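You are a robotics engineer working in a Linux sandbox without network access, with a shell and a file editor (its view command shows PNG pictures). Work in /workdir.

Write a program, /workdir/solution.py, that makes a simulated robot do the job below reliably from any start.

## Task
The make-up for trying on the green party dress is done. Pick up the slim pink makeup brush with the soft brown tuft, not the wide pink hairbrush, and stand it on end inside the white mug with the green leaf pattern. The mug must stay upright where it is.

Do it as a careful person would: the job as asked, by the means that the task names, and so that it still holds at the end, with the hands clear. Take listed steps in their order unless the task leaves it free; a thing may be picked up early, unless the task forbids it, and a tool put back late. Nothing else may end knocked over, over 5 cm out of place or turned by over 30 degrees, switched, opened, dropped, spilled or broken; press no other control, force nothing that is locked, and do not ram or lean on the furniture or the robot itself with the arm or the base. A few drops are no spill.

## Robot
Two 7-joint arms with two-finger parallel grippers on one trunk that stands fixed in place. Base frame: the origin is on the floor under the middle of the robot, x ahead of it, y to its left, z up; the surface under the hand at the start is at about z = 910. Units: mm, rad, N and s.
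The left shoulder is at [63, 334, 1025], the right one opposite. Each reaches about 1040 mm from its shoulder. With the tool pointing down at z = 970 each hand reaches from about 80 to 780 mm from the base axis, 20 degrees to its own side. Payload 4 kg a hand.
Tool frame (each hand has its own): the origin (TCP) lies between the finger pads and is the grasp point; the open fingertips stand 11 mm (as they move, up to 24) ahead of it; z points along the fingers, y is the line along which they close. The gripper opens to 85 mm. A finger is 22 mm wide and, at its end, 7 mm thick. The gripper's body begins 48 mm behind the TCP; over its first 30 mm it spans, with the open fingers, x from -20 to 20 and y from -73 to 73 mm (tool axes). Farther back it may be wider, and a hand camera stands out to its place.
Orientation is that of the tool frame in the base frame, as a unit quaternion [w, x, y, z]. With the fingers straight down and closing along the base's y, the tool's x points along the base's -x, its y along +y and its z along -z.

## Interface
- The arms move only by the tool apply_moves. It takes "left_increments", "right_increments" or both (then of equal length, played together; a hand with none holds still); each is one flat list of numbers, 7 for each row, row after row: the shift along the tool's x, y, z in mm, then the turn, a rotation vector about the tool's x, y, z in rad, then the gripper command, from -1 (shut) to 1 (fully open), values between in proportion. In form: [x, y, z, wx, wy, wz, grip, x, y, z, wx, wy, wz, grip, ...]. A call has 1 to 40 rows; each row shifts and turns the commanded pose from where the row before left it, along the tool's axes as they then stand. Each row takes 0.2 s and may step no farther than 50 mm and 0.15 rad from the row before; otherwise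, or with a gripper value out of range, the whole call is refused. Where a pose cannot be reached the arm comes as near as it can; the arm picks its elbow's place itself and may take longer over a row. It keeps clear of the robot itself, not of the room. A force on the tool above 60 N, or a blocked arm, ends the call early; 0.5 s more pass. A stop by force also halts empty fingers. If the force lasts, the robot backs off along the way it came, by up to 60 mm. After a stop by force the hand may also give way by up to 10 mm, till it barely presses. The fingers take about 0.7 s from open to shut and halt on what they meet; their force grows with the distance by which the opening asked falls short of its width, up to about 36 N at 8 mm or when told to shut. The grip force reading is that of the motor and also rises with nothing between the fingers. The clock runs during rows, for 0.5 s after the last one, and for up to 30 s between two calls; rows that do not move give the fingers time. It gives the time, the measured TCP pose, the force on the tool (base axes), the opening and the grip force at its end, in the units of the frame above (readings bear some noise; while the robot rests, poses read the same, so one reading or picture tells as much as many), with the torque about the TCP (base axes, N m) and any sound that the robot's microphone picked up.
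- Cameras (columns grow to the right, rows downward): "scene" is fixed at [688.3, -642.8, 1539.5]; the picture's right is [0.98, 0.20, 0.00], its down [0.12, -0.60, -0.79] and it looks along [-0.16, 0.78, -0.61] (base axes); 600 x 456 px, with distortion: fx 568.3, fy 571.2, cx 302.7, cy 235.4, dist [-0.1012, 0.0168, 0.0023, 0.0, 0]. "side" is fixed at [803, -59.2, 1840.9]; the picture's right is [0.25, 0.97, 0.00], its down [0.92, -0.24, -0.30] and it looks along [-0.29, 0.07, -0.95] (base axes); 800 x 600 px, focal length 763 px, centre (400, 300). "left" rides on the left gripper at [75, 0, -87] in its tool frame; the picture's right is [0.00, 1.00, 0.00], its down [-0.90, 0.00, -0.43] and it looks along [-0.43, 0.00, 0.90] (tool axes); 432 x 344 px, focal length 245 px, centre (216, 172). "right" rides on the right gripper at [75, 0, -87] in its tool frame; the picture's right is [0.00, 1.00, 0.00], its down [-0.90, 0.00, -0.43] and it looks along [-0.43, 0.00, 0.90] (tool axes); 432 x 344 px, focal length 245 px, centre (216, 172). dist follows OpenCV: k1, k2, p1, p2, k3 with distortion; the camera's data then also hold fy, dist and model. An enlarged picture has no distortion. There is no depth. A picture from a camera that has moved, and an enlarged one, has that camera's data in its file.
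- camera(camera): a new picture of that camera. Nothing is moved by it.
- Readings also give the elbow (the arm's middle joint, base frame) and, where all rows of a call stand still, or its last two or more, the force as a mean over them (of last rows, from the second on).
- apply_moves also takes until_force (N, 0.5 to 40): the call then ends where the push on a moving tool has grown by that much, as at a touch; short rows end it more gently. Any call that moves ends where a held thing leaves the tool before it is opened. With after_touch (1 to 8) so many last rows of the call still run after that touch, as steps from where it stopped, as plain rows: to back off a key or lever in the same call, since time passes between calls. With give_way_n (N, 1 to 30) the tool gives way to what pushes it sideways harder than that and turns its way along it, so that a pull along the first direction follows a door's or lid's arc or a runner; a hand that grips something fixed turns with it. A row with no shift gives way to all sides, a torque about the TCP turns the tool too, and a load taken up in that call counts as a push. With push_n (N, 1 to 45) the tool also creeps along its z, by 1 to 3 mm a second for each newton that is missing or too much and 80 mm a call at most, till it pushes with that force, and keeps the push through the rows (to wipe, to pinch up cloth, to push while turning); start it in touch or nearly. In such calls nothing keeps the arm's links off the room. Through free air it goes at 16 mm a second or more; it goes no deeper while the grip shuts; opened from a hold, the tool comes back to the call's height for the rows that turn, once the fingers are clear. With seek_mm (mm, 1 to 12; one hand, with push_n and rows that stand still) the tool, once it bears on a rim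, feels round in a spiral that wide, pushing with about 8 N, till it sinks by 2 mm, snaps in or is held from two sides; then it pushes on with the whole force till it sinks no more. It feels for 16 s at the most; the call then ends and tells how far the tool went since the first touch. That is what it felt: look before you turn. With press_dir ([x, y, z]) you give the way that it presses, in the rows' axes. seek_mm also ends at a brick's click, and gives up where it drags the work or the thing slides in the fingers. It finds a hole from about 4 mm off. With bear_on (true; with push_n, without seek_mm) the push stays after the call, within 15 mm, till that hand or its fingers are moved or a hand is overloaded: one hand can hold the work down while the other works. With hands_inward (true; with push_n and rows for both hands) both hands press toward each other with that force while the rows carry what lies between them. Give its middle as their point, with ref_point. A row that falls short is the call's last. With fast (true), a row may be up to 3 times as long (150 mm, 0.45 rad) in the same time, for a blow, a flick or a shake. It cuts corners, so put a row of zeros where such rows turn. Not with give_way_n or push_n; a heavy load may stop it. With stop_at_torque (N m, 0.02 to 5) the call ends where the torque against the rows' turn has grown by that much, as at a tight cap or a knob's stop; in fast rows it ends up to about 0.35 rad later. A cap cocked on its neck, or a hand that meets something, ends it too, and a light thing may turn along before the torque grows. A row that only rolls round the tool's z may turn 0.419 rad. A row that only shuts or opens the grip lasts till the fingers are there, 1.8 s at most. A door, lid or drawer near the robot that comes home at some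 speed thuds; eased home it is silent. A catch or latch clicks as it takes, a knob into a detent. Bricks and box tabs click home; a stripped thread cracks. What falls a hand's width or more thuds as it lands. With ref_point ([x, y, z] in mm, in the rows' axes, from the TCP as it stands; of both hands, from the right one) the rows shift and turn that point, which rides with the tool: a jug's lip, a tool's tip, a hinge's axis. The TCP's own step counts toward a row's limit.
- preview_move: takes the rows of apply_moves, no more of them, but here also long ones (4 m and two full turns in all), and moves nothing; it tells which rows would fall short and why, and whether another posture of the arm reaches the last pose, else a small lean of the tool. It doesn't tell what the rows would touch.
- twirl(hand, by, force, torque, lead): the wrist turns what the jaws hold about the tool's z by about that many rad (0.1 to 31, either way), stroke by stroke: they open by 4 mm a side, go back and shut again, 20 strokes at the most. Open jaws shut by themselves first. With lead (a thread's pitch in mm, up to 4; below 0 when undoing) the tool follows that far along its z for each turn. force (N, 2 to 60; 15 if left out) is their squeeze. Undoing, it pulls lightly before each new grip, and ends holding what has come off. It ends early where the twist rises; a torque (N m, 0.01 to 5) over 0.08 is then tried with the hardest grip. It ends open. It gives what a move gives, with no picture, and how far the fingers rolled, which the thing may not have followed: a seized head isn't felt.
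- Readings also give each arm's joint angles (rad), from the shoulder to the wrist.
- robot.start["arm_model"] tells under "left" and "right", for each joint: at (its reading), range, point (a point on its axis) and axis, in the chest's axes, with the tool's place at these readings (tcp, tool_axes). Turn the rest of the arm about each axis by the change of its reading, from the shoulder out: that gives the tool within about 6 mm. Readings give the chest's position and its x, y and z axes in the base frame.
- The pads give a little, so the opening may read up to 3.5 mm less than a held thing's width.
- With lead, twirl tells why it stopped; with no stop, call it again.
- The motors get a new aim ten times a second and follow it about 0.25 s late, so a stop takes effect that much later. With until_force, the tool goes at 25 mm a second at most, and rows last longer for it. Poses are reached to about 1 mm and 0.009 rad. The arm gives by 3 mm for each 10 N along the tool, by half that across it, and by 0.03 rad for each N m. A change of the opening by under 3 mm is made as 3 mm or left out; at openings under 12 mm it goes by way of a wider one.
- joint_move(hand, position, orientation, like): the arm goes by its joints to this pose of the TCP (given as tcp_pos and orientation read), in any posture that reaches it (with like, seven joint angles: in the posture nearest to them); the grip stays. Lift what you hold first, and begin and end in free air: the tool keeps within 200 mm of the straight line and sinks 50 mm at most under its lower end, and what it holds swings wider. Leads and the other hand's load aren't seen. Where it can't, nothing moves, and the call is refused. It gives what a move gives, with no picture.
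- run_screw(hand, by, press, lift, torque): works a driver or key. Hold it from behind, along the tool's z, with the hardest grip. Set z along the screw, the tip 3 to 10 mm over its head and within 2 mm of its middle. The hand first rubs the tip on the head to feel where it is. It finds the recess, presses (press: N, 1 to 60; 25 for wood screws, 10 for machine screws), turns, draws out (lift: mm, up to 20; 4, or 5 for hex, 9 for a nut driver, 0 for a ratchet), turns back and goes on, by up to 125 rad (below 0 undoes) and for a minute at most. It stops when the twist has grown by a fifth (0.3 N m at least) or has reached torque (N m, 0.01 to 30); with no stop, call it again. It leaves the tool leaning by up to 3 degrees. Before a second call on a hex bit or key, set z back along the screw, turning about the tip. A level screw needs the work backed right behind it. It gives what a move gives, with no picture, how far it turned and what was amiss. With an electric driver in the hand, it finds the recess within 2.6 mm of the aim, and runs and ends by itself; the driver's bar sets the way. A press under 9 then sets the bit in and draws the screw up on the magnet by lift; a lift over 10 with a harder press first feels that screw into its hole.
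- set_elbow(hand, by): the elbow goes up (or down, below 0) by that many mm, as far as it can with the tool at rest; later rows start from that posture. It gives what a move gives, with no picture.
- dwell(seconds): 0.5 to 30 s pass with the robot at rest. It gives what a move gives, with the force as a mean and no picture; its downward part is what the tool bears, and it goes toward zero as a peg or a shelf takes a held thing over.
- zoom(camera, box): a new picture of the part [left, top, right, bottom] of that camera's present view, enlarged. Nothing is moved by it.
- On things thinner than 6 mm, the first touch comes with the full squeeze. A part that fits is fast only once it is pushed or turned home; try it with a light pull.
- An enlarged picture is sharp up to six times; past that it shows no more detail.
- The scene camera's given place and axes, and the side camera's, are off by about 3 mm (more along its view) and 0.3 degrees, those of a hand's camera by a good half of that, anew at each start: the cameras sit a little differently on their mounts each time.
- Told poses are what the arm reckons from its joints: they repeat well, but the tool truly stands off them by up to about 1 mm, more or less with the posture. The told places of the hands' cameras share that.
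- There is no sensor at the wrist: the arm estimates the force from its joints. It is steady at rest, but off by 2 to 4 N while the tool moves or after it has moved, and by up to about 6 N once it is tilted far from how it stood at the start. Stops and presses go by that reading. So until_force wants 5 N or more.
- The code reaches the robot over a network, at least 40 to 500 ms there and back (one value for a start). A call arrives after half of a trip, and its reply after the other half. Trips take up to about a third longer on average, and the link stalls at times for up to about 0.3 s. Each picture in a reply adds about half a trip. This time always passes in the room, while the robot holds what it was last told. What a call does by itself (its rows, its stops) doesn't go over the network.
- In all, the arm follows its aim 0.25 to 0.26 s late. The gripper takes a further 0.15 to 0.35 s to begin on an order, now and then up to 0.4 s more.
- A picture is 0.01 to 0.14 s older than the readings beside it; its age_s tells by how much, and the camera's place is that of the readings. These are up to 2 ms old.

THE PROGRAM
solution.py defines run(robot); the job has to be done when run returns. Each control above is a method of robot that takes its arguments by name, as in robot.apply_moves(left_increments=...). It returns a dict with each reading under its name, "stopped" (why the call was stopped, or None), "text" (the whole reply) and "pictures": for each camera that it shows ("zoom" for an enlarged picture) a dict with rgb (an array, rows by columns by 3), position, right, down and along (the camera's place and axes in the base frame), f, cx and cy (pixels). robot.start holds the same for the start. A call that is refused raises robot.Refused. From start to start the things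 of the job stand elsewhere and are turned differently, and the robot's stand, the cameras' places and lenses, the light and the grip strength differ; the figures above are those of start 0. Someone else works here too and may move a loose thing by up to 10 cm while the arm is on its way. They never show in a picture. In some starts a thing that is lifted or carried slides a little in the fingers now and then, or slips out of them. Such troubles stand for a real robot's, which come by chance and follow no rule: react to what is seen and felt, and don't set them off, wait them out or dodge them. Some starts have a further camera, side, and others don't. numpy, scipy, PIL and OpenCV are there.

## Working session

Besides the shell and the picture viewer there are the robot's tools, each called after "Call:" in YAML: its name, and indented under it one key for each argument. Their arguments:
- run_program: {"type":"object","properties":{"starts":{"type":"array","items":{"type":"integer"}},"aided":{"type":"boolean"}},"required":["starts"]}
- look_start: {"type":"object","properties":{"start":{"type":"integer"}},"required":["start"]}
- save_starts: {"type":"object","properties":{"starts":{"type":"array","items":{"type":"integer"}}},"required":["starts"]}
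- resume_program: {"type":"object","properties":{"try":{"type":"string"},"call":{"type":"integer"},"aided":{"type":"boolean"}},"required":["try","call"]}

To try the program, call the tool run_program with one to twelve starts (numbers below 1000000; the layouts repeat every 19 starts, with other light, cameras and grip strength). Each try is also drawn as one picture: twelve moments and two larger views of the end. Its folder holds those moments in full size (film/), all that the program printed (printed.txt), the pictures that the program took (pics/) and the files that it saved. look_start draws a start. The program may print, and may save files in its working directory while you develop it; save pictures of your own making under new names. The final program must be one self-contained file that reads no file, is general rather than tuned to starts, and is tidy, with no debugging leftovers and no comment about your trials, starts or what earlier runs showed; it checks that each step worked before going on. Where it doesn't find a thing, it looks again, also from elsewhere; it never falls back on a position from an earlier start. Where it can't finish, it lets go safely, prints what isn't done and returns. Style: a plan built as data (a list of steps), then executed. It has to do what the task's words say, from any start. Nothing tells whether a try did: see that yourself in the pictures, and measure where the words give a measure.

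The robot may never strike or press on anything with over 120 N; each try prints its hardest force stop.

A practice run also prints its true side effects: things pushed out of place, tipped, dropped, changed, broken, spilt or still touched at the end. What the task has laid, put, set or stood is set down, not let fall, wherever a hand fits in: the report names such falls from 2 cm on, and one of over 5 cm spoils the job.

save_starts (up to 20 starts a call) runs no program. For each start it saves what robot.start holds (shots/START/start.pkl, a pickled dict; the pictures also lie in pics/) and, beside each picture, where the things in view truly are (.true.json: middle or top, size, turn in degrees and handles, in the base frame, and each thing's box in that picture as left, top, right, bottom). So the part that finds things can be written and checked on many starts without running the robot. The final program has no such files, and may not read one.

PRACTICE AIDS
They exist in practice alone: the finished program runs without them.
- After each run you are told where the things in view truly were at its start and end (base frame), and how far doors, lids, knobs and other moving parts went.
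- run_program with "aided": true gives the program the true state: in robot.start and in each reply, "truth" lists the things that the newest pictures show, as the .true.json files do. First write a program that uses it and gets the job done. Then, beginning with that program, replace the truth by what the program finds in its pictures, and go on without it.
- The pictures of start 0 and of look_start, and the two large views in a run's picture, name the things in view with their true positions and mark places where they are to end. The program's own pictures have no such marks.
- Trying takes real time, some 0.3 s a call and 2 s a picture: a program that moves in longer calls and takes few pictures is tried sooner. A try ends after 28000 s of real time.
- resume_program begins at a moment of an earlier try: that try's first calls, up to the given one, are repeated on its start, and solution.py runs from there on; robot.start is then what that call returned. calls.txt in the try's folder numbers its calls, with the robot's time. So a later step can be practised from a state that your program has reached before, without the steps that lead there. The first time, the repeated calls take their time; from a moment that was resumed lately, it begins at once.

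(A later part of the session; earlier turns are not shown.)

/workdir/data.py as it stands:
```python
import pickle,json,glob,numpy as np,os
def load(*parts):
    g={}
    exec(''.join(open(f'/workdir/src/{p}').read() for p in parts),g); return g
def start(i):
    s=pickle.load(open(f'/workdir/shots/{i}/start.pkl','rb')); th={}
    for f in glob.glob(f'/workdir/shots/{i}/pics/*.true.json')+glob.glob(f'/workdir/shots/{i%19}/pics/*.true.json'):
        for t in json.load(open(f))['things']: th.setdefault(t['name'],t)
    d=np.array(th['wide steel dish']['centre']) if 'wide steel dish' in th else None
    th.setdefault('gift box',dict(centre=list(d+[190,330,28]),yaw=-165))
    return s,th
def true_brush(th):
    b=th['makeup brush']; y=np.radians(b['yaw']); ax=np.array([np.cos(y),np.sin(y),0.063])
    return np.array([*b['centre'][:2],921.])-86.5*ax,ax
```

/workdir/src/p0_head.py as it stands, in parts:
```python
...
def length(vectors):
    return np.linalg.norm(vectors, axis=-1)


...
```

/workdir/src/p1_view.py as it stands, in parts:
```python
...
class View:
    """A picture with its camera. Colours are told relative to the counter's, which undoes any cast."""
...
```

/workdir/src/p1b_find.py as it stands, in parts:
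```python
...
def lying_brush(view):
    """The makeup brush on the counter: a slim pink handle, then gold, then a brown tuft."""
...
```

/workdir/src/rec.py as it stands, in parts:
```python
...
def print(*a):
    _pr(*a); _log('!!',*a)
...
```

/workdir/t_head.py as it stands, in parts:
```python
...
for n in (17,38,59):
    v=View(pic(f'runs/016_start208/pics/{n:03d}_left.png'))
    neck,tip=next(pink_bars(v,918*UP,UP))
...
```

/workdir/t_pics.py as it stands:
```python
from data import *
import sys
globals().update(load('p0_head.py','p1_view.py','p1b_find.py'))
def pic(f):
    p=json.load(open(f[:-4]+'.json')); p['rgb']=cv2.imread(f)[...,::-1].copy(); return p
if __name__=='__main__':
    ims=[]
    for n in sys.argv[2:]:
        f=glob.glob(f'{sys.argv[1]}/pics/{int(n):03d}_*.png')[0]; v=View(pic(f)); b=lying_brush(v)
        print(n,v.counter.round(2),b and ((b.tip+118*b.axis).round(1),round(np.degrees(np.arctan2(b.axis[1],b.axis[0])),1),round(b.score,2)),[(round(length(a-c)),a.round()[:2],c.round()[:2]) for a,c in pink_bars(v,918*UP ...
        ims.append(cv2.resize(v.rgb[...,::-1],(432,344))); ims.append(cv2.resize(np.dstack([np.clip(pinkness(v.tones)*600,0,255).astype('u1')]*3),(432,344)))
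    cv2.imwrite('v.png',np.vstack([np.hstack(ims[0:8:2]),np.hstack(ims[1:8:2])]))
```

Call:
run_program:
  starts: [212,213,214,215,216,217,218,219,220,221,222,223]

```text
start 212: the program ran to its end; ended at 93 s after 73 calls; force stops 0; side effects: none; picture: runs/017_start212/film.png
truly, at the start (base frame, mm): makeup brush middle [369.0, -67.0, 926.0], turned -112.0 degrees; leaf mug top [540.0, -4.0, 916.0], turned 63.0 degrees; leaf-pattern mug middle [548.0, 12.0, 960.0], turned 63.0 degrees; delivery note middle [370.0, 270.0, 911.0], its own corners [[311.0, 329.0, 910.0], [292.0, 241.0, 910.0], [429.0, 211.0, 910.0], [448.0, 299.0, 910.0]], 100% lying open; wide steel dish middle [510.0, -320.0, 930.0], turned 180.0 degrees; gift box lid middle [700.0, 10.0, 1007.0], turned -165.0 degrees; gift box middle [700.0, 10.0, 958.0], turned -165.0 degrees; cutlery chest top drawer middle [391.0, 53.0, 770.0], slid to 0.0 (shut 0.0, open 400.0)
truly, at the end (base frame, mm): makeup brush middle [547.0, -8.0, 999.0], turned -13.0 degrees; leaf mug top [540.0, -4.0, 916.0], turned 63.0 degrees; leaf-pattern mug middle [548.0, 12.0, 960.0], turned 63.0 degrees; gift box lid middle [700.0, 10.0, 1007.0], turned -165.0 degrees; delivery note middle [370.0, 270.0, 911.0], its own corners [[311.0, 329.0, 910.0], [292.0, 241.0, 910.0], [429.0, 211.0, 910.0], [448.0, 299.0, 910.0]], 100% lying open; gift box middle [700.0, 10.0, 958.0], turned -165.0 degrees; wide steel dish middle [510.0, -320.0, 930.0], turned 180.0 degrees
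truly, parts that move: cutlery chest top drawer slides from 0 (shut) to 400 (open) mm: 0 at the start, 0 to 0 on the way, 0 at the end
take: the brush doesn't show under the hand
Done: the makeup brush stands in the leaf mug.

start 213: the program ran to its end; ended at 50 s after 47 calls; force stops 0; side effects: none; picture: runs/017_start213/film.png
truly, at the start (base frame, mm): makeup brush middle [431.0, 113.0, 926.0], turned 165.0 degrees; leaf mug top [388.0, -101.0, 916.0], turned 163.0 degrees; leaf-pattern mug middle [371.0, -96.0, 960.0], turned 163.0 degrees; wide steel dish middle [560.0, -320.0, 930.0], turned 180.0 degrees; delivery note middle [420.0, 270.0, 911.0], its own corners [[361.0, 328.0, 910.0], [342.0, 240.0, 910.0], [479.0, 211.0, 910.0], [498.0, 299.0, 910.0]], 100% lying open; gift box lid middle [750.0, 10.0, 1007.0], turned -165.0 degrees; gift box middle [750.0, 10.0, 958.0], turned -165.0 degrees; cutlery chest top drawer middle [441.0, 52.0, 770.0], slid to 0.0 (shut 0.0, open 400.0)
truly, at the end (base frame, mm): makeup brush middle [385.0, -108.0, 1000.0], turned -100.0 degrees; leaf mug top [388.0, -101.0, 916.0], turned 163.0 degrees; leaf-pattern mug middle [371.0, -96.0, 960.0], turned 163.0 degrees; delivery note middle [420.0, 270.0, 911.0], its own corners [[361.0, 328.0, 910.0], [342.0, 240.0, 910.0], [479.0, 211.0, 910.0], [498.0, 299.0, 910.0]], 100% lying open; cutlery chest top drawer middle [441.0, 52.0, 770.0], slid to 0.0 (shut 0.0, open 400.0); gift box lid middle [750.0, 10.0, 1007.0], turned -165.0 degrees; gift box middle [750.0, 10.0, 958.0], turned -165.0 degrees; wide steel dish middle [560.0, -320.0, 930.0], turned 180.0 degrees
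truly, parts that move: cutlery chest top drawer slides from 0 (shut) to 400 (open) mm: 0 at the start, 0 to 0 on the way, 0 at the end; cutlery chest middle drawer slides from 0 (shut) to 400 (open) mm: 0 at the start, 0 to 0 on the way, 0 at the end
Done: the makeup brush stands in the leaf mug.

start 214: the program ran to its end; ended at 62 s after 48 calls; force stops 0; side effects: none; picture: runs/017_start214/film.png
truly, at the start (base frame, mm): makeup brush middle [306.0, -55.0, 926.0], turned -4.0 degrees; leaf mug top [434.0, -130.0, 916.0], turned 169.0 degrees; leaf-pattern mug middle [416.0, -127.0, 960.0], turned 169.0 degrees; wide steel dish middle [510.0, -320.0, 930.0], turned 180.0 degrees; delivery note middle [370.0, 270.0, 911.0], its own corners [[311.0, 328.0, 910.0], [292.0, 240.0, 910.0], [429.0, 211.0, 910.0], [448.0, 299.0, 910.0]], 100% lying open; gift box lid middle [700.0, 10.0, 1007.0], turned -165.0 degrees; gift box middle [700.0, 10.0, 958.0], turned -165.0 degrees
truly, at the end (base frame, mm): makeup brush middle [442.0, -132.0, 1000.0], turned -3.0 degrees; leaf mug top [434.0, -130.0, 916.0], turned 169.0 degrees; wide steel dish middle [510.0, -320.0, 930.0], turned 180.0 degrees; leaf-pattern mug middle [416.0, -127.0, 960.0], turned 169.0 degrees; cutlery chest top drawer middle [391.0, 52.0, 770.0], slid to 0.0 (shut 0.0, open 400.0); gift box lid middle [700.0, 10.0, 1007.0], turned -165.0 degrees; gift box middle [700.0, 10.0, 958.0], turned -165.0 degrees; delivery note middle [370.0, 270.0, 911.0], its own corners [[311.0, 328.0, 910.0], [292.0, 240.0, 910.0], [429.0, 211.0, 910.0], [448.0, 299.0, 910.0]], 100% lying open
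truly, parts that move: cutlery chest top drawer slides from 0 (shut) to 400 (open) mm: 0 at the start, 0 to 0 on the way, 0 at the end; cutlery chest middle drawer slides from 0 (shut) to 400 (open) mm: 0 at the start, 0 to 0 on the way, 0 at the end
Done: the makeup brush stands in the leaf mug.

start 215: the program ran to its end; ended at 65 s after 58 calls; force stops 0; side effects: none; picture: runs/017_start215/film.png
truly, at the start (base frame, mm): makeup brush middle [592.0, 97.0, 926.0], turned 159.0 degrees; leaf mug top [385.0, -14.0, 916.0], turned -113.0 degrees; leaf-pattern mug middle [378.0, -31.0, 960.0], turned -113.0 degrees; wide steel dish middle [610.0, -320.0, 930.0], turned 180.0 degrees; delivery note middle [470.0, 270.0, 911.0], its own corners [[411.0, 328.0, 910.0], [392.0, 240.0, 910.0], [529.0, 211.0, 910.0], [548.0, 299.0, 910.0]], 100% lying open; cutlery chest top drawer middle [491.0, 52.0, 770.0], slid to 0.0 (shut 0.0, open 400.0); gift box lid middle [800.0, 10.0, 1007.0], turned -165.0 degrees; gift box middle [800.0, 10.0, 958.0], turned -165.0 degrees
truly, at the end (base frame, mm): makeup brush middle [384.0, -23.0, 1000.0], turned -80.0 degrees; leaf mug top [385.0, -14.0, 916.0], turned -113.0 degrees; leaf-pattern mug middle [378.0, -31.0, 960.0], turned -113.0 degrees; delivery note middle [470.0, 270.0, 911.0], its own corners [[411.0, 328.0, 910.0], [392.0, 240.0, 910.0], [529.0, 211.0, 910.0], [548.0, 299.0, 910.0]], 100% lying open; cutlery chest top drawer middle [491.0, 52.0, 770.0], slid to 0.0 (shut 0.0, open 400.0)
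truly, parts that move: cutlery chest top drawer slides from 0 (shut) to 400 (open) mm: 0 at the start, 0 to 0 on the way, 0 at the end; cutlery chest middle drawer slides from 0 (shut) to 400 (open) mm: 0 at the start, 0 to 0 on the way, 0 at the end
choose: no way to take the brush was found
Done: the makeup brush stands in the leaf mug.

start 216: the program ran to its end; ended at 156 s after 127 calls; force stops 0; side effects: makeup brush is still touched; picture: runs/017_start216/film.png
truly, at the start (base frame, mm): makeup brush middle [359.0, 36.0, 926.0], turned 82.0 degrees; leaf mug top [363.0, -218.0, 916.0], turned -165.0 degrees; leaf-pattern mug middle [346.0, -223.0, 960.0], turned -165.0 degrees; delivery note middle [420.0, 270.0, 911.0], its own corners [[361.0, 329.0, 910.0], [342.0, 241.0, 910.0], [479.0, 211.0, 910.0], [498.0, 299.0, 910.0]], 100% lying open; gift box lid middle [750.0, 10.0, 1007.0], turned -165.0 degrees; gift box middle [750.0, 10.0, 958.0], turned -165.0 degrees; cutlery chest top drawer middle [441.0, 53.0, 770.0], slid to 0.0 (shut 0.0, open 400.0); wide steel dish middle [560.0, -320.0, 930.0], turned 180.0 degrees
truly, at the end (base frame, mm): leaf mug top [363.0, -218.0, 916.0], turned -165.0 degrees; leaf-pattern mug middle [346.0, -223.0, 960.0], turned -165.0 degrees; delivery note middle [420.0, 270.0, 911.0], its own corners [[361.0, 329.0, 910.0], [342.0, 241.0, 910.0], [479.0, 211.0, 910.0], [498.0, 299.0, 910.0]], 100% lying open; wide steel dish middle [560.0, -320.0, 930.0], turned 180.0 degrees; gift box lid middle [750.0, 10.0, 1007.0], turned -165.0 degrees; gift box middle [750.0, 10.0, 958.0], turned -165.0 degrees; cutlery chest top drawer middle [441.0, 53.0, 770.0], slid to 0.0 (shut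 0.0, open 400.0)
truly, parts that move: cutlery chest top drawer slides from 0 (shut) to 400 (open) mm: 0 at the start, 0 to 0 on the way, 0 at the end; cutlery chest middle drawer slides from 0 (shut) to 400 (open) mm: 0 at the start, 0 to 0 on the way, 0 at the end
carry: the brush left the fingers
survey: the makeup brush isn't to be seen
survey: the makeup brush isn't to be seen
survey: the makeup brush isn't to be seen
Not done: the makeup brush doesn't stand in the leaf mug (survey: the makeup brush isn't to be seen).

start 217: the program ran to its end; ended at 47 s after 52 calls; force stops 0; side effects: none; picture: runs/017_start217/film.png
truly, at the start (base frame, mm): makeup brush middle [603.0, 11.0, 926.0], turned -158.0 degrees; leaf mug top [393.0, -48.0, 916.0], turned 121.0 degrees; leaf-pattern mug middle [384.0, -33.0, 960.0], turned 121.0 degrees; wide steel dish middle [610.0, -370.0, 930.0], turned 180.0 degrees; delivery note middle [470.0, 220.0, 911.0], its own corners [[411.0, 279.0, 910.0], [392.0, 191.0, 910.0], [529.0, 161.0, 910.0], [548.0, 249.0, 910.0]], 100% lying open; cutlery chest top drawer middle [491.0, 3.0, 770.0], slid to 0.0 (shut 0.0, open 400.0)
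truly, at the end (base frame, mm): makeup brush middle [391.0, -56.0, 1000.0], turned -96.0 degrees; leaf mug top [393.0, -48.0, 916.0], turned 121.0 degrees; leaf-pattern mug middle [384.0, -33.0, 960.0], turned 121.0 degrees; delivery note middle [470.0, 220.0, 911.0], its own corners [[411.0, 279.0, 910.0], [392.0, 191.0, 910.0], [529.0, 161.0, 910.0], [548.0, 249.0, 910.0]], 100% lying open; cutlery chest top drawer middle [491.0, 3.0, 770.0], slid to 0.0 (shut 0.0, open 400.0); gift box lid middle [800.0, -40.0, 1007.0], turned -165.0 degrees
truly, parts that move: cutlery chest top drawer slides from 0 (shut) to 400 (open) mm: 0 at the start, 0 to 0 on the way, 0 at the end; cutlery chest middle drawer slides from 0 (shut) to 400 (open) mm: 0 at the start, 0 to 0 on the way, 0 at the end
Done: the makeup brush stands in the leaf mug.

start 218: the program ran to its end; ended at 52 s after 48 calls; force stops 0; side effects: none; picture: runs/017_start218/film.png
truly, at the start (base frame, mm): makeup brush middle [334.0, 219.0, 926.0], turned -5.0 degrees; delivery note middle [370.0, 320.0, 911.0], its own corners [[311.0, 378.0, 910.0], [292.0, 290.0, 910.0], [429.0, 261.0, 910.0], [448.0, 349.0, 910.0]], 100% lying open; leaf-pattern mug middle [438.0, -31.0, 960.0], turned 58.0 degrees; wide steel dish middle [510.0, -270.0, 930.0], turned 180.0 degrees; gift box lid middle [700.0, 60.0, 1007.0], turned -165.0 degrees
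truly, at the end (base frame, mm): makeup brush middle [426.0, -54.0, 1000.0], turned -92.0 degrees; leaf mug top [428.0, -46.0, 916.0], turned 58.0 degrees; leaf-pattern mug middle [438.0, -31.0, 960.0], turned 58.0 degrees; gift box lid middle [700.0, 60.0, 1007.0], turned -165.0 degrees; gift box middle [700.0, 60.0, 958.0], turned -165.0 degrees; delivery note middle [370.0, 320.0, 911.0], its own corners [[311.0, 378.0, 910.0], [292.0, 290.0, 910.0], [429.0, 261.0, 910.0], [448.0, 349.0, 910.0]], 100% lying open; cutlery chest top drawer middle [391.0, 102.0, 770.0], slid to 0.0 (shut 0.0, open 400.0); wide steel dish middle [510.0, -270.0, 930.0], turned 180.0 degrees
truly, parts that move: cutlery chest top drawer slides from 0 (shut) to 400 (open) mm: 0 at the start, 0 to 0 on the way, 0 at the end; cutlery chest middle drawer slides from 0 (shut) to 400 (open) mm: 0 at the start, 0 to 0 on the way, 0 at the end
Done: the makeup brush stands in the leaf mug.

start 219: the program ran to its end; ended at 55 s after 52 calls; force stops 0; side effects: none; picture: runs/017_start219/film.png
truly, at the start (base frame, mm): makeup brush middle [437.0, 178.0, 926.0], turned 3.0 degrees; leaf mug top [459.0, -100.0, 916.0], turned 157.0 degrees; leaf-pattern mug middle [442.0, -93.0, 960.0], turned 157.0 degrees; delivery note middle [420.0, 270.0, 911.0], its own corners [[361.0, 328.0, 910.0], [342.0, 240.0, 910.0], [479.0, 211.0, 910.0], [498.0, 299.0, 910.0]], 100% lying open; wide steel dish middle [560.0, -320.0, 930.0], turned 180.0 degrees; gift box lid middle [750.0, 10.0, 1007.0], turned -165.0 degrees; gift box middle [750.0, 10.0, 958.0], turned -165.0 degrees; cutlery chest top drawer middle [441.0, 52.0, 770.0], slid to 0.0 (shut 0.0, open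 400.0)
truly, at the end (base frame, mm): makeup brush middle [458.0, -108.0, 999.0], turned -100.0 degrees; leaf mug top [459.0, -100.0, 916.0], turned 157.0 degrees; leaf-pattern mug middle [442.0, -93.0, 960.0], turned 157.0 degrees; gift box lid middle [750.0, 10.0, 1007.0], turned -165.0 degrees; gift box middle [750.0, 10.0, 958.0], turned -165.0 degrees; delivery note middle [420.0, 270.0, 911.0], its own corners [[361.0, 328.0, 910.0], [342.0, 240.0, 910.0], [479.0, 211.0, 910.0], [498.0, 299.0, 910.0]], 100% lying open; cutlery chest top drawer middle [441.0, 52.0, 770.0], slid to 0.0 (shut 0.0, open 400.0); wide steel dish middle [560.0, -320.0, 930.0], turned 180.0 degrees
truly, parts that move: cutlery chest top drawer slides from 0 (shut) to 400 (open) mm: 0 at the start, 0 to 0 on the way, 0 at the end; cutlery chest middle drawer slides from 0 (shut) to 400 (open) mm: 0 at the start, 0 to 0 on the way, 0 at the end
Done: the makeup brush stands in the leaf mug.

start 220: the program ran to its end; ended at 62 s after 48 calls; force stops 0; side effects: none; picture: runs/017_start220/film.png
truly, at the start (base frame, mm): makeup brush middle [408.0, 56.0, 926.0], turned 85.0 degrees; leaf mug top [319.0, -353.0, 916.0], turned 177.0 degrees; leaf-pattern mug middle [301.0, -352.0, 960.0], turned 177.0 degrees; wide steel dish middle [510.0, -370.0, 930.0], turned 180.0 degrees; delivery note middle [370.0, 220.0, 911.0], its own corners [[311.0, 278.0, 910.0], [292.0, 190.0, 910.0], [429.0, 161.0, 910.0], [448.0, 249.0, 910.0]], 100% lying open; gift box lid middle [700.0, -40.0, 1007.0], turned -165.0 degrees; gift box middle [700.0, -40.0, 958.0], turned -165.0 degrees
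truly, at the end (base frame, mm): makeup brush middle [324.0, -359.0, 999.0], turned -57.0 degrees; leaf mug top [319.0, -353.0, 916.0], turned 176.0 degrees; leaf-pattern mug middle [301.0, -352.0, 960.0], turned 176.0 degrees; wide steel dish middle [510.0, -370.0, 930.0], turned 180.0 degrees
truly, parts that move: cutlery chest top drawer slides from 0 (shut) to 400 (open) mm: 0 at the start, 0 to 0 on the way, 0 at the end; cutlery chest middle drawer slides from 0 (shut) to 400 (open) mm: 0 at the start, 0 to 0 on the way, 0 at the end
Done: the makeup brush stands in the leaf mug.

start 221: the program ran to its end; ended at 60 s after 51 calls; force stops 0; side effects: none; picture: runs/017_start221/film.png
truly, at the start (base frame, mm): makeup brush middle [404.0, -9.0, 926.0], turned -36.0 degrees; leaf mug top [469.0, -160.0, 916.0], turned 42.0 degrees; leaf-pattern mug middle [483.0, -148.0, 960.0], turned 42.0 degrees; delivery note middle [370.0, 220.0, 911.0], its own corners [[311.0, 279.0, 910.0], [292.0, 191.0, 910.0], [429.0, 161.0, 910.0], [448.0, 249.0, 910.0]], 100% lying open; wide steel dish middle [510.0, -370.0, 930.0], turned 180.0 degrees; gift box lid middle [700.0, -40.0, 1007.0], turned -165.0 degrees; gift box middle [700.0, -40.0, 958.0], turned -165.0 degrees; cutlery chest top drawer middle [391.0, 3.0, 770.0], slid to 0.0 (shut 0.0, open 400.0)
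truly, at the end (base frame, mm): makeup brush middle [475.0, -165.0, 999.0], turned -35.0 degrees; leaf mug top [469.0, -160.0, 916.0], turned 42.0 degrees; leaf-pattern mug middle [482.0, -148.0, 960.0], turned 42.0 degrees; gift box lid middle [700.0, -40.0, 1007.0], turned -165.0 degrees; gift box middle [700.0, -40.0, 958.0], turned -165.0 degrees; delivery note middle [370.0, 220.0, 911.0], its own corners [[311.0, 279.0, 910.0], [292.0, 191.0, 910.0], [429.0, 161.0, 910.0], [448.0, 249.0, 910.0]], 100% lying open; cutlery chest top drawer middle [391.0, 3.0, 770.0], slid to 0.0 (shut 0.0, open 400.0); wide steel dish middle [510.0, -370.0, 930.0], turned 180.0 degrees
truly, parts that move: cutlery chest top drawer slides from 0 (shut) to 400 (open) mm: 0 at the start, 0 to 0 on the way, 0 at the end
Done: the makeup brush stands in the leaf mug.

start 222: the program ran to its end; ended at 112 s after 72 calls; force stops 0; side effects: none; picture: runs/017_start222/film.png
truly, at the start (base frame, mm): makeup brush middle [505.0, 36.0, 926.0], turned 125.0 degrees; leaf mug top [334.0, -246.0, 916.0], turned 126.0 degrees; leaf-pattern mug middle [323.0, -231.0, 960.0], turned 126.0 degrees; delivery note middle [470.0, 270.0, 911.0], its own corners [[411.0, 329.0, 910.0], [392.0, 241.0, 910.0], [529.0, 211.0, 910.0], [548.0, 299.0, 910.0]], 100% lying open; cutlery chest top drawer middle [491.0, 53.0, 770.0], slid to 0.0 (shut 0.0, open 400.0); wide steel dish middle [610.0, -320.0, 930.0], turned 180.0 degrees
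truly, at the end (base frame, mm): makeup brush middle [339.0, -252.0, 999.0], turned -53.0 degrees; leaf mug top [334.0, -246.0, 916.0], turned 126.0 degrees; leaf-pattern mug middle [323.0, -231.0, 960.0], turned 126.0 degrees; wide steel dish middle [610.0, -320.0, 930.0], turned 180.0 degrees
truly, parts that move: cutlery chest top drawer slides from 0 (shut) to 400 (open) mm: 0 at the start, 0 to 0 on the way, 0 at the end; cutlery chest middle drawer slides from 0 (shut) to 400 (open) mm: 0 at the start, 0 to 0 on the way, 0 at the end
take: the brush doesn't show under the hand
Done: the makeup brush stands in the leaf mug.

start 223: the program ran to its end; ended at 56 s after 52 calls; force stops 0; side effects: none; picture: runs/017_start223/film.png
truly, at the start (base frame, mm): makeup brush middle [370.0, 43.0, 926.0], turned 158.0 degrees; leaf mug top [287.0, -124.0, 916.0], turned 104.0 degrees; leaf-pattern mug middle [283.0, -106.0, 960.0], turned 104.0 degrees; wide steel dish middle [560.0, -270.0, 930.0], turned 180.0 degrees; delivery note middle [420.0, 320.0, 911.0], its own corners [[361.0, 379.0, 910.0], [342.0, 291.0, 910.0], [479.0, 261.0, 910.0], [498.0, 349.0, 910.0]], 100% lying open; gift box lid middle [750.0, 60.0, 1007.0], turned -165.0 degrees; cutlery chest top drawer middle [441.0, 103.0, 770.0], slid to 0.0 (shut 0.0, open 400.0); gift box middle [750.0, 60.0, 958.0], turned -165.0 degrees
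truly, at the end (base frame, mm): makeup brush middle [285.0, -132.0, 999.0], turned -101.0 degrees; leaf mug top [287.0, -124.0, 916.0], turned 104.0 degrees; leaf-pattern mug middle [283.0, -106.0, 960.0], turned 104.0 degrees; wide steel dish middle [560.0, -270.0, 930.0], turned 180.0 degrees; cutlery chest top drawer middle [441.0, 103.0, 770.0], slid to 0.0 (shut 0.0, open 400.0); delivery note middle [420.0, 320.0, 911.0], its own corners [[361.0, 379.0, 910.0], [342.0, 291.0, 910.0], [479.0, 261.0, 910.0], [498.0, 349.0, 910.0]], 100% lying open
truly, parts that move: cutlery chest top drawer slides from 0 (shut) to 400 (open) mm: 0 at the start, 0 to 0 on the way, 0 at the end; cutlery chest middle drawer slides from 0 (shut) to 400 (open) mm: 0 at the start, 0 to 0 on the way, 0 at the end
Done: the makeup brush stands in the leaf mug.
```

View /workdir/runs/017_start216/film.png

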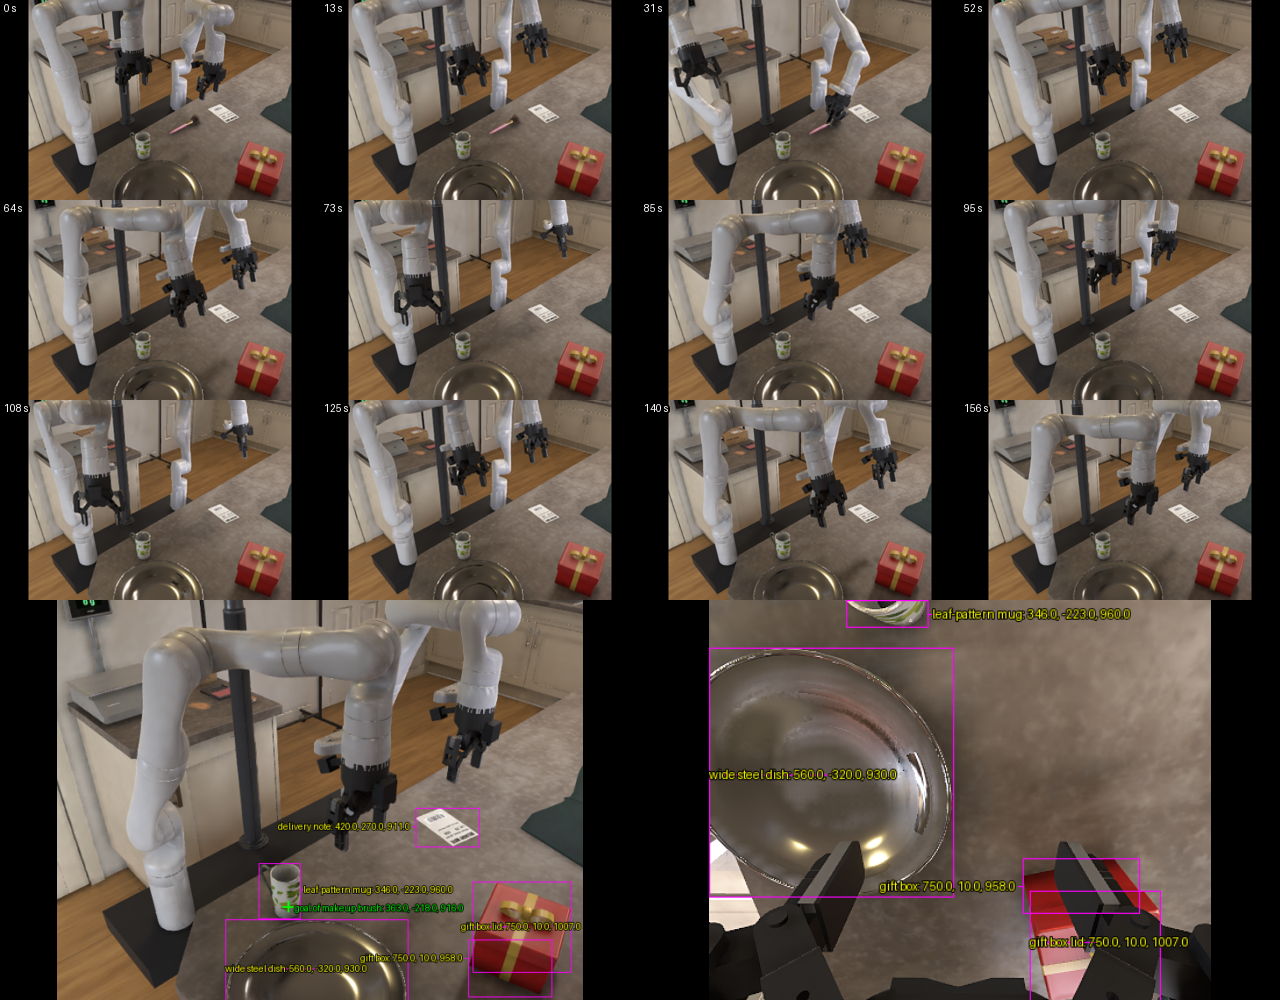

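```bash
cd /workdir && cut -c1-330 runs/017_start216/dev.txt | head -70; ls runs/017_start216/film runs/017_start216/*.pkl | xargs -n1 basename | tr '\n' ' '
```

```text
== survey
   #1 t=1.2 left n=2 [454.8, 63.7, 1170.0] w=85.1 F=[-0.3, 0.3, -0.6] q=[0.48, 0.42, -0.2, 0.93, 0.09, 1.79, 2.49] stop=None [] 
   #2 t=3.5 joint left [399.7, 190.0, 1229.7] q=[0.48, -0.08, -0.04, 1.41, 0.17, 1.51, 2.63] stop=None
   #3 t=5.7 joint right [399.9, -189.9, 1230.2] q=[0.56, -0.08, 0.02, 1.4, 0.18, 1.51, 2.62] stop=None
   -> cpu 0.7 ferrule [364.2  62.  922.9] yaw 82.3 mug [ 360.1 -215.1] handle None others [([742.0, 6.0], 15, 3.0), ([742.0, 6.0], 0, 48.0), ([556.0, -316.0], 0, 150.0)]
== choose
   #9 t=15.3 right n=9 [223.1, -424.9, 1243.2] w=85.1 F=[-1.9, 0.4, -1.3] q=[0.7, -0.74, 0.27, 1.67, 0.41, 1.75, 2.8] stop=None [] 
   -> cpu 3.9 Grasp(hand='left', station=118.0, side=1, slant=0.5) shift=False costs 0.48 1.98 lift 1060 stage [ 3.53930e+02 -2.13130e+02  1.17895e+03 -3.45000e+00 -8.90000e-01]
== approach
   #11 t=17.7 left n=3 [400.0, 190.1, 1229.7] w=43.9 F=[0.6, 0.4, 0.4] q=[0.48, -0.08, -0.04, 1.4, 0.17, 1.51, 2.63] stop=None [] 
   #12 t=21.4 left n=14 [365.2, 72.5, 1099.9] w=43.9 F=[1.4, 1.6, 0.6] q=[0.61, 0.16, 0.02, 1.52, -0.14, 1.4, 1.13] stop=None [] 
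   -> cpu 0.0 ferrule [364.7  63.9 922.9] yaw 81.4
== take
   #15 t=24.5 left n=6 [367.1, 74.8, 972.4] w=43.9 F=[0.7, -0.8, 0.7] q=[0.33, 0.23, 0.02, 2.0, -0.64, 0.94, 1.81] stop=None [] 
   #18 t=26.5 left n=1 [365.5, 74.7, 972.4] w=43.9 F=[1.7, -0.1, 0.7] q=[0.33, 0.23, 0.02, 2.0, -0.64, 0.93, 1.8] stop=None [] 
   #19 t=28.8 left n=7 [366.1, 74.4, 939.5] w=43.9 F=[0.9, 0.1, 2.0] q=[0.32, 0.29, 0.0, 2.04, -0.68, 0.85, 1.88] stop=None [] 
   #21 t=31.3 left n=3 [366.3, 74.4, 939.7] w=21.4 F=[0.9, 0.3, 2.0] q=[0.32, 0.29, 0.0, 2.04, -0.68, 0.86, 1.88] stop=None [] 
   -> cpu 0.1 ferrule [364.5  64.  922.9] yaw 81.3 held [99.  -0.  82.1] -57.4 tip [346.3 -50.2 915. ]
== lift
   #22 t=32.8 left n=3 [366.1, 74.4, 975.0] w=21.4 F=[0.5, 0.7, -2.0] q=[0.33, 0.23, 0.01, 1.98, -0.63, 0.95, 1.79] stop=None [] 
   -> cpu 0.0
== carry
   #25 t=35.6 left n=27 [365.6, 69.9, 1061.1] w=0.0 F=[-1.0, -0.3, -1.2] q=[0.35, 0.13, 0.01, 1.78, -0.51, 1.19, 1.59] stop=stopped in row 5 (left hand): the held thing left the tool; the commanded pose is now the measured one [] 
   -> cpu 0.1
!! carry: the brush left the fingers
== survey
   #26 t=37.6 left n=3 [365.7, 70.3, 1061.3] w=43.6 F=[-0.9, -0.2, -0.7] q=[0.35, 0.13, 0.01, 1.78, -0.51, 1.19, 1.59] stop=None ['heard: thud, thud'] 
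   #27 t=38.9 left n=2 [365.0, 69.9, 1121.3] w=43.6 F=[0.6, 0.2, -1.0] q=[0.35, 0.09, 0.01, 1.63, -0.48, 1.36, 1.49] stop=None [] 
   #28 t=41.0 left n=3 [365.2, 69.9, 1120.8] w=84.8 F=[0.2, 0.6, -0.6] q=[0.35, 0.1, 0.01, 1.63, -0.48, 1.36, 1.49] stop=None [] 
   #31 t=43.2 left n=2 [365.3, 69.7, 1170.4] w=84.8 F=[0.8, -0.7, -1.3] q=[0.35, 0.09, 0.0, 1.48, -0.47, 1.49, 1.42] stop=None [] 
   #32 t=47.7 joint left [400.4, 190.0, 1229.7] q=[0.56, -0.08, 0.03, 1.41, 0.18, 1.51, 2.62] stop=None
   #33 t=50.4 joint right [400.5, -189.1, 1229.8] q=[0.59, -0.08, 0.05, 1.4, 0.18, 1.52, 2.62] stop=None
   #38 t=54.6 joint right [330.3, -169.7, 1200.0] q=[0.33, 0.05, -0.2, 1.31, -0.01, 1.82, 2.62] stop=None
   #39 t=56.5 joint left [329.4, 170.1, 1199.9] q=[0.35, 0.05, -0.18, 1.32, -0.01, 1.82, 2.61] stop=None
   #44 t=61.2 joint right [560.0, -170.2, 1179.5] q=[0.28, 0.25, -0.16, 1.23, 0.21, 1.31, 2.69] stop=None
   #45 t=63.7 joint left [560.3, 170.1, 1179.5] q=[0.29, 0.25, -0.14, 1.22, 0.2, 1.31, 2.71] stop=None
   #50 t=68.8 joint right [400.5, -399.5, 1200.1] q=[0.23, -0.08, 0.27, 1.47, 0.17, 1.54, 2.5] stop=None
   #51 t=71.1 joint left [399.3, 400.2, 1200.2] q=[0.24, -0.08, 0.29, 1.47, 0.17, 1.55, 2.5] stop=None
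   #56 t=75.8 joint right [500.8, -159.4, 1149.2] q=[0.2, 0.41, -0.3, 1.02, 0.12, 1.72, 2.69] stop=None
   #57 t=78.4 joint left [499.8, 159.8, 1150.1] q=[0.2, 0.41, -0.3, 1.02, 0.12, 1.73, 2.68] stop=None
   -> cpu 0.8 ferrule [364.5  64.  922.9] yaw 81.3 mug [ 360.1 -215.2] handle None others [([742.0, 6.0], 15, 3.0), ([742.0, 6.0], 0, 48.0), ([556.0, -316.0], 0, 150.0)]
!! survey: the makeup brush isn't to be seen
== survey
   #64 t=83.8 joint left [400.0, 189.9, 1229.6] q=[0.43, -0.08, -0.09, 1.4, 0.17, 1.51, 2.63] stop=None
   #65 t=84.8 right n=1 [500.8, -159.7, 1169.7] w=85.1 F=[0.0, -0.6, -1.0] q=[0.21, 0.42, -0.3, 0.94, 0.12, 1.79, 2.69] stop=None [] 
   #66 t=87.1 joint right [400.4, -189.8, 1230.4] q=[0.41, -0.07, -0.11, 1.4, 0.16, 1.51, 2.64] stop=None
   #71 t=91.2 joint left [329.8, 169.7, 1199.7] q=[0.42, 0.05, -0.09, 1.32, -0.02, 1.82, 2.63] stop=None
   #72 t=93.9 joint right [329.6, -170.2, 1200.5] q=[0.4, 0.05, -0.11, 1.31, -0.02, 1.82, 2.62] stop=None
   #77 t=98.5 joint left [559.9, 169.8, 1180.8] q=[0.28, 0.25, -0.16, 1.23, 0.21, 1.31, 2.69] stop=None
   #78 t=101.1 joint right [560.5, -170.1, 1179.6] q=[0.27, 0.25, -0.18, 1.23, 0.22, 1.31, 2.69] stop=None
   #83 t=106.2 joint left [400.7, 399.7, 1199.9] q=[0.21, -0.08, 0.26, 1.47, 0.17, 1.54, 2.51] stop=None
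   #84 t=108.4 joint right [400.0, -400.4, 1199.9] q=[0.26, -0.08, 0.3, 1.47, 0.17, 1.54, 2.5] stop=None
   #89 t=113.8 joint left [499.5, 160.3, 1149.6] q=[0.21, 0.41, -0.28, 1.03, 0.11, 1.72, 2.69] stop=None
   #90 t=116.3 joint right [500.4, -160.0, 1150.8] q=[0.2, 0.41, -0.3, 1.02, 0.12, 1.73, 2.69] stop=None
   -> cpu 0.9 ferrule [364.5  64.  922.9] yaw 81.3 mug [ 360.1 -215.1] handle None others [([742.0, 6.0], 15, 3.0), ([742.0, 6.0], 0, 48.0), ([556.0, -316.0], 0, 150.0)]
!! survey: the makeup brush isn't to be seen
== survey
   #97 t=121.8 joint right [400.0, -190.3, 1229.9] q=[0.45, -0.07, -0.07, 1.4, 0.17, 1.52, 2.63] stop=None
   #98 t=122.9 left n=1 [500.2, 160.5, 1170.5] w=84.8 F=[-0.8, 0.3, -1.5] q=[0.21, 0.42, -0.29, 0.95, 0.12, 1.79, 2.7] stop=None [] 
   #99 t=125.4 joint left [399.7, 190.5, 1230.4] q=[0.54, -0.08, 0.01, 1.4, 0.18, 1.51, 2.63] stop=None
   #104 t=129.5 joint right [329.6, -170.2, 1200.4] q=[0.44, 0.05, -0.07, 1.32, -0.02, 1.82, 2.63] stop=None
   #105 t=131.4 joint left [329.9, 170.8, 1200.4] q=[0.33, 0.05, -0.19, 1.31, -0.01, 1.82, 2.62] stop=None
   #110 t=136.0 joint right [559.8, -169.9, 1179.9] q=[0.27, 0.24, -0.18, 1.23, 0.22, 1.31, 2.69] stop=None
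   #111 t=138.7 joint left [560.1, 170.7, 1180.1] q=[0.28, 0.25, -0.15, 1.22, 0.2, 1.32, 2.7] stop=None
   #116 t=143.2 joint right [399.5, -400.3, 1199.6] q=[0.24, -0.08, 0.28, 1.47, 0.17, 1.55, 2.5] stop=None
   #117 t=146.2 joint left [400.6, 399.7, 1199.8] q=[0.25, -0.08, 0.29, 1.47, 0.18, 1.54, 2.5] stop=None
   #122 t=151.6 joint left [500.1, 160.3, 1149.9] q=[0.21, 0.41, -0.28, 1.02, 0.12, 1.73, 2.69] stop=None
   #123 t=154.1 joint right [500.5, -159.7, 1150.0] q=[0.21, 0.41, -0.29, 1.02, 0.12, 1.73, 2.69] stop=None
   -> cpu 0.8 ferrule [364.5  64.  922.9] yaw 81.3 mug [ 360.9 -217.9] handle None others [([742.0, 6.0], 15, 3.0), ([742.0, 6.0], 0, 48.0), ([556.0, -316.0], 0, 150.0)]
!! survey: the makeup brush isn't to be seen
000_start.pkl 004_camera.pkl 005_camera.pkl 006_camera.pkl 007_camera.pkl 013_camera.pkl 014_camera.pkl 016_camera.pkl 017_camera.pkl 020_camera.pkl 023_camera.pkl 029_camera.pkl 030_camera.pkl 034_camera.pkl 035_camera.pkl 036_camera.pkl 037_camera.pkl 040_camera.pkl 041_camera.pkl 042_camera.pkl 043_camera.pkl 046_camera.pkl 047_camera.pkl 048_camera.pkl 049_camera.pkl 052_camera.pkl 053_camera.pkl 054_camera.pkl 055_camera.pkl 058_camera.pkl 059_camera.pkl 060_camera.pkl 061_camera.pkl 062_camera.pkl 063_camera.pkl 067_camera.pkl 068_camera.pkl 069_camera.pkl 070_camera.pkl 073_camera.pkl 074_camera.pkl 075_camera.pkl 076_camera.pkl 079_camera.pkl 080_camera.pkl 081_camera.pkl 082_camera.pkl 085_camera.pkl 086_camera.pkl 087_camera.pkl 088_camera.pkl 091_camera.pkl 092_camera.pkl 093_camera.pkl 094_camera.pkl 095_camera.pkl 096_camera.pkl 100_camera.pkl 101_camera.pkl 102_camera.pkl 103_camera.pkl 106_camera.pkl 107_camera.pkl 108_camera.pkl 109_camera.pkl 112_camera.pkl 113_camera.pkl 114_camera.pkl 115_camera.pkl 118_camera.pkl 119_camera.pkl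 120_camera.pkl 121_camera.pkl 124_camera.pkl 125_camera.pkl 126_camera.pkl 127_camera.pkl film: 00_0s.png 01_13s.png 02_31s.png 03_52s.png 04_64s.png 05_73s.png 06_85s.png 07_95s.png 08_108s.png 09_125s.png 10_140s.png 11_156s.png 
```

```bash
cd /workdir && python3 - <<'E'
import pickle,cv2,numpy as np
ims=[]
for n in (23,29,30,36,37,40,41,42):
    r=pickle.load(open(f'runs/017_start216/{n:03d}_camera.pkl','rb')); (c,p),=r['pictures'].items()
    im=cv2.resize(p['rgb'][...,::-1],(480,380)); cv2.putText(im,f'{n} {c}',(5,20),0,.7,(0,255,255),2); ims.append(im)
cv2.imwrite('v.png',np.vstack([np.hstack(ims[:4]),np.hstack(ims[4:])]))
E
```

```text
(no output)
```

View /workdir/v.png

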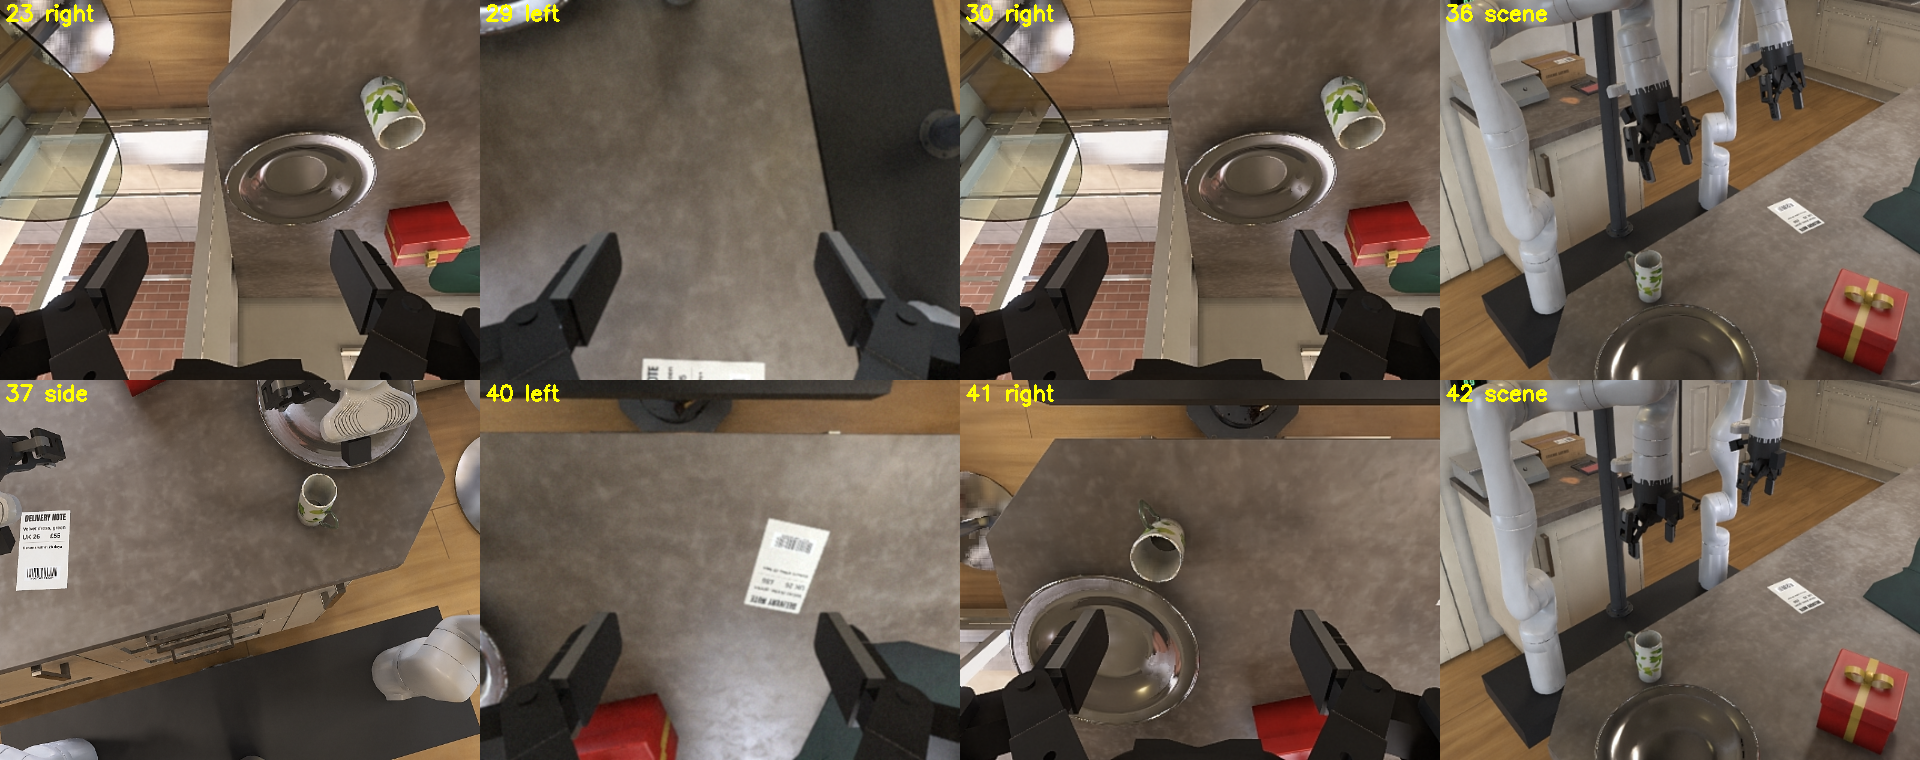

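```bash
cd /workdir && python3 - <<'E'
import pickle,cv2,numpy as np
ims=[]
for n,box in ((40,(120,0,240,60)),(41,(200,0,320,60))):
    r=pickle.load(open(f'runs/017_start216/{n:03d}_camera.pkl','rb')); (c,p),=r['pictures'].items()
    im=p['rgb'][box[1]:box[3],box[0]:box[2],::-1]
    ims.append(cv2.resize(np.clip(im*1.8,0,255).astype('u1'),None,fx=7,fy=7,interpolation=cv2.INTER_CUBIC))
cv2.imwrite('v.png',np.hstack(ims))
E
cat > t_slips.py <<'E'
from t_pics import *
for d in ('013_start105','016_start202','016_start207','016_start208'):
    print(d, open(f'runs/{d}/printed.txt').read().replace('\n',' | '))
    last=None
    for f in sorted(glob.glob(f'runs/{d}/pics/*.png')):
        if 'zoom' in f: continue
        v=View(pic(f)); b=lying_brush(v)
        if b and b.score>.6:
            c=(b.tip+87*b.axis)[:2]
            if last is None or length(c-last)>14: print('  ',os.path.basename(f),c.round(),round(np.degrees(np.arctan2(b.axis[1],b.axis[0]))))
            last=c
E
python3 t_slips.py; grep -h -B3 -A3 'left the tool' runs/*/dev.txt | cut -c1-260 | grep -E '#' | head -60
```

```text
013_start105 carry: the brush left the fingers | Done: the makeup brush stands in the leaf mug. | 
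   000_left.png [436. 176.] 2
   037_left.png [454. 183.] 0
016_start202 carry: the brush left the fingers | Done: the makeup brush stands in the leaf mug. | 
   000_left.png [403.  -7.] -36
016_start207 carry: the brush left the fingers | Done: the makeup brush stands in the leaf mug. | 
   000_left.png [330. 121.] 108
   031_left.png [548. 136.] 8
016_start208 approach: the brush doesn't show under the hand | approach: the brush doesn't show under the hand | lift: the brush left the fingers | Done: the makeup brush stands in the leaf mug. | 
   000_left.png [423. 118.] -109
   #124 t=183.3 right n=3 [367.7, 109.8, 936.9] w=21.7 F=[-1.9, -0.5, 0.6] q=[1.08, 0.62, 0.21, 1.34, -0.13, 1.18, 1.57] stop=None [] [([389.0, 86.0, 923.0], 136.0, 69, [899.0, 947.0])]
   #125 t=184.9 right n=3 [367.9, 109.6, 972.4] w=0.0 F=[-2.2, -0.8, -1.1] q=[1.09, 0.6, 0.23, 1.28, -0.14, 1.28, 1.57] stop=stopped in row 3 (right hand): the held thing left the tool; the commanded pose is now the measured one [] [([373.0, 88.0, 918.0], 140.
   #24 t=29.4 left n=3 [760.7, 111.1, 973.9] w=14.0 F=[0.2, -0.7, -2.7] q=[0.45, 0.79, 0.39, 1.04, -0.45, 0.93, 0.39] stop=None [] [([775.0, 106.0, 961.0], -25.0, 0, [945.0, 976.0])]
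   #26 t=33.9 left n=19 [476.2, 86.1, 1001.9] w=0.0 F=[-1.4, -1.3, -1.1] q=[1.5, 0.43, 1.02, 1.77, -0.01, 0.85, -0.91] stop=stopped in row 17 (left hand): the held thing left the tool; the commanded pose is now the measured one [] [([520.0, 90.0, 926.0], 13.0,
   #22 t=26.1 left n=3 [468.4, 179.3, 973.2] w=21.1 F=[-0.3, 1.3, -1.1] q=[0.55, 0.47, 0.37, 1.52, -0.21, 1.33, -0.18] stop=None [] [([439.0, 177.0, 942.0], 3.0, 12, [908.0, 976.0])]
   #25 t=26.9 left n=27 [468.5, 179.6, 978.5] w=0.0 F=[-0.9, 2.0, -0.9] q=[0.55, 0.47, 0.37, 1.51, -0.21, 1.35, -0.19] stop=stopped in row 1 (left hand): the held thing left the tool; the commanded pose is now the measured one [] [([432.0, 177.0, 926.0], 3.0, 
   #52 t=66.9 left n=3 [463.5, 180.1, 973.6] w=21.1 F=[-0.3, 0.7, 0.2] q=[0.55, 0.46, 0.36, 1.54, -0.21, 1.32, -0.2] stop=None [] [([431.0, 178.0, 961.0], 3.0, 1, [945.0, 977.0])]
   #55 t=68.5 left n=27 [464.0, 180.0, 1055.1] w=0.0 F=[-1.4, 1.5, -1.2] q=[0.55, 0.4, 0.36, 1.35, -0.18, 1.56, -0.23] stop=stopped in row 4 (left hand): the held thing left the tool; the commanded pose is now the measured one [] [([418.0, 176.0, 925.0], 4.0, 
   #48 t=70.5 left n=3 [439.2, 6.6, 974.1] w=20.8 F=[2.4, 0.0, -0.1] q=[0.29, 0.6, -0.2, 1.41, -0.39, 1.29, 1.94] stop=None [] [([418.0, -19.0, 931.0], 51.0, 1, [913.0, 949.0])]
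   #51 t=71.7 left n=25 [439.1, 6.4, 978.6] w=0.0 F=[2.2, -0.6, -0.5] q=[0.29, 0.59, -0.2, 1.4, -0.39, 1.3, 1.93] stop=stopped in row 1 (left hand): the held thing left the tool; the commanded pose is now the measured one [] [([412.0, -26.0, 926.0], 51.0, 0, [
   #22 t=34.1 left n=3 [744.7, 119.7, 974.6] w=13.6 F=[1.4, -1.7, -0.9] q=[0.48, 0.75, 0.42, 1.12, -0.46, 0.91, 0.39] stop=None [] [([775.0, 105.0, 962.0], -23.0, 0, [946.0, 978.0])]
   #24 t=36.1 left n=22 [744.5, 120.3, 1060.0] w=0.0 F=[0.1, -1.7, -0.9] q=[0.46, 0.71, 0.44, 0.92, -0.41, 1.14, 0.31] stop=stopped in row 4 (left hand): the held thing left the tool; the commanded pose is now the measured one [] [([736.0, 128.0, 926.0], -24.0
   #41 t=63.4 left n=3 [479.6, 40.6, 973.3] w=21.1 F=[0.4, 1.6, 1.0] q=[0.72, 0.52, 0.04, 1.4, 0.14, 1.21, 1.61] stop=None [] [([505.0, 62.0, 955.0], -138.0, 109, [928.0, 982.0])]
   #43 t=65.1 left n=18 [483.9, 24.6, 1028.1] w=0.0 F=[0.5, 0.9, 0.0] q=[0.62, 0.52, 0.01, 1.21, -0.01, 1.4, 1.65] stop=stopped in row 4 (left hand): the held thing left the tool; the commanded pose is now the measured one [] [([517.0, 72.0, 920.0], -137.0, 10
   #58 t=74.7 left n=3 [573.3, -4.6, 938.4] w=20.7 F=[-0.9, 1.2, 2.1] q=[0.64, 0.75, 0.0, 1.1, 0.13, 1.22, 2.07] stop=None [] [([602.0, 8.0, 926.0], -157.0, 3, [909.0, 942.0])]
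   #59 t=75.9 left n=3 [573.4, -4.8, 974.2] w=0.0 F=[-0.7, 0.4, 0.9] q=[0.64, 0.73, -0.0, 1.03, 0.13, 1.31, 2.08] stop=stopped in row 3 (left hand): the held thing left the tool; the commanded pose is now the measured one [] [([603.0, 9.0, 926.0], -157.0, 0, [
   #22 t=32.8 left n=3 [366.1, 74.4, 975.0] w=21.4 F=[0.5, 0.7, -2.0] q=[0.33, 0.23, 0.01, 1.98, -0.63, 0.95, 1.79] stop=None [] 
   #25 t=35.6 left n=27 [365.6, 69.9, 1061.1] w=0.0 F=[-1.0, -0.3, -1.2] q=[0.35, 0.13, 0.01, 1.78, -0.51, 1.19, 1.59] stop=stopped in row 5 (left hand): the held thing left the tool; the commanded pose is now the measured one [] 
```

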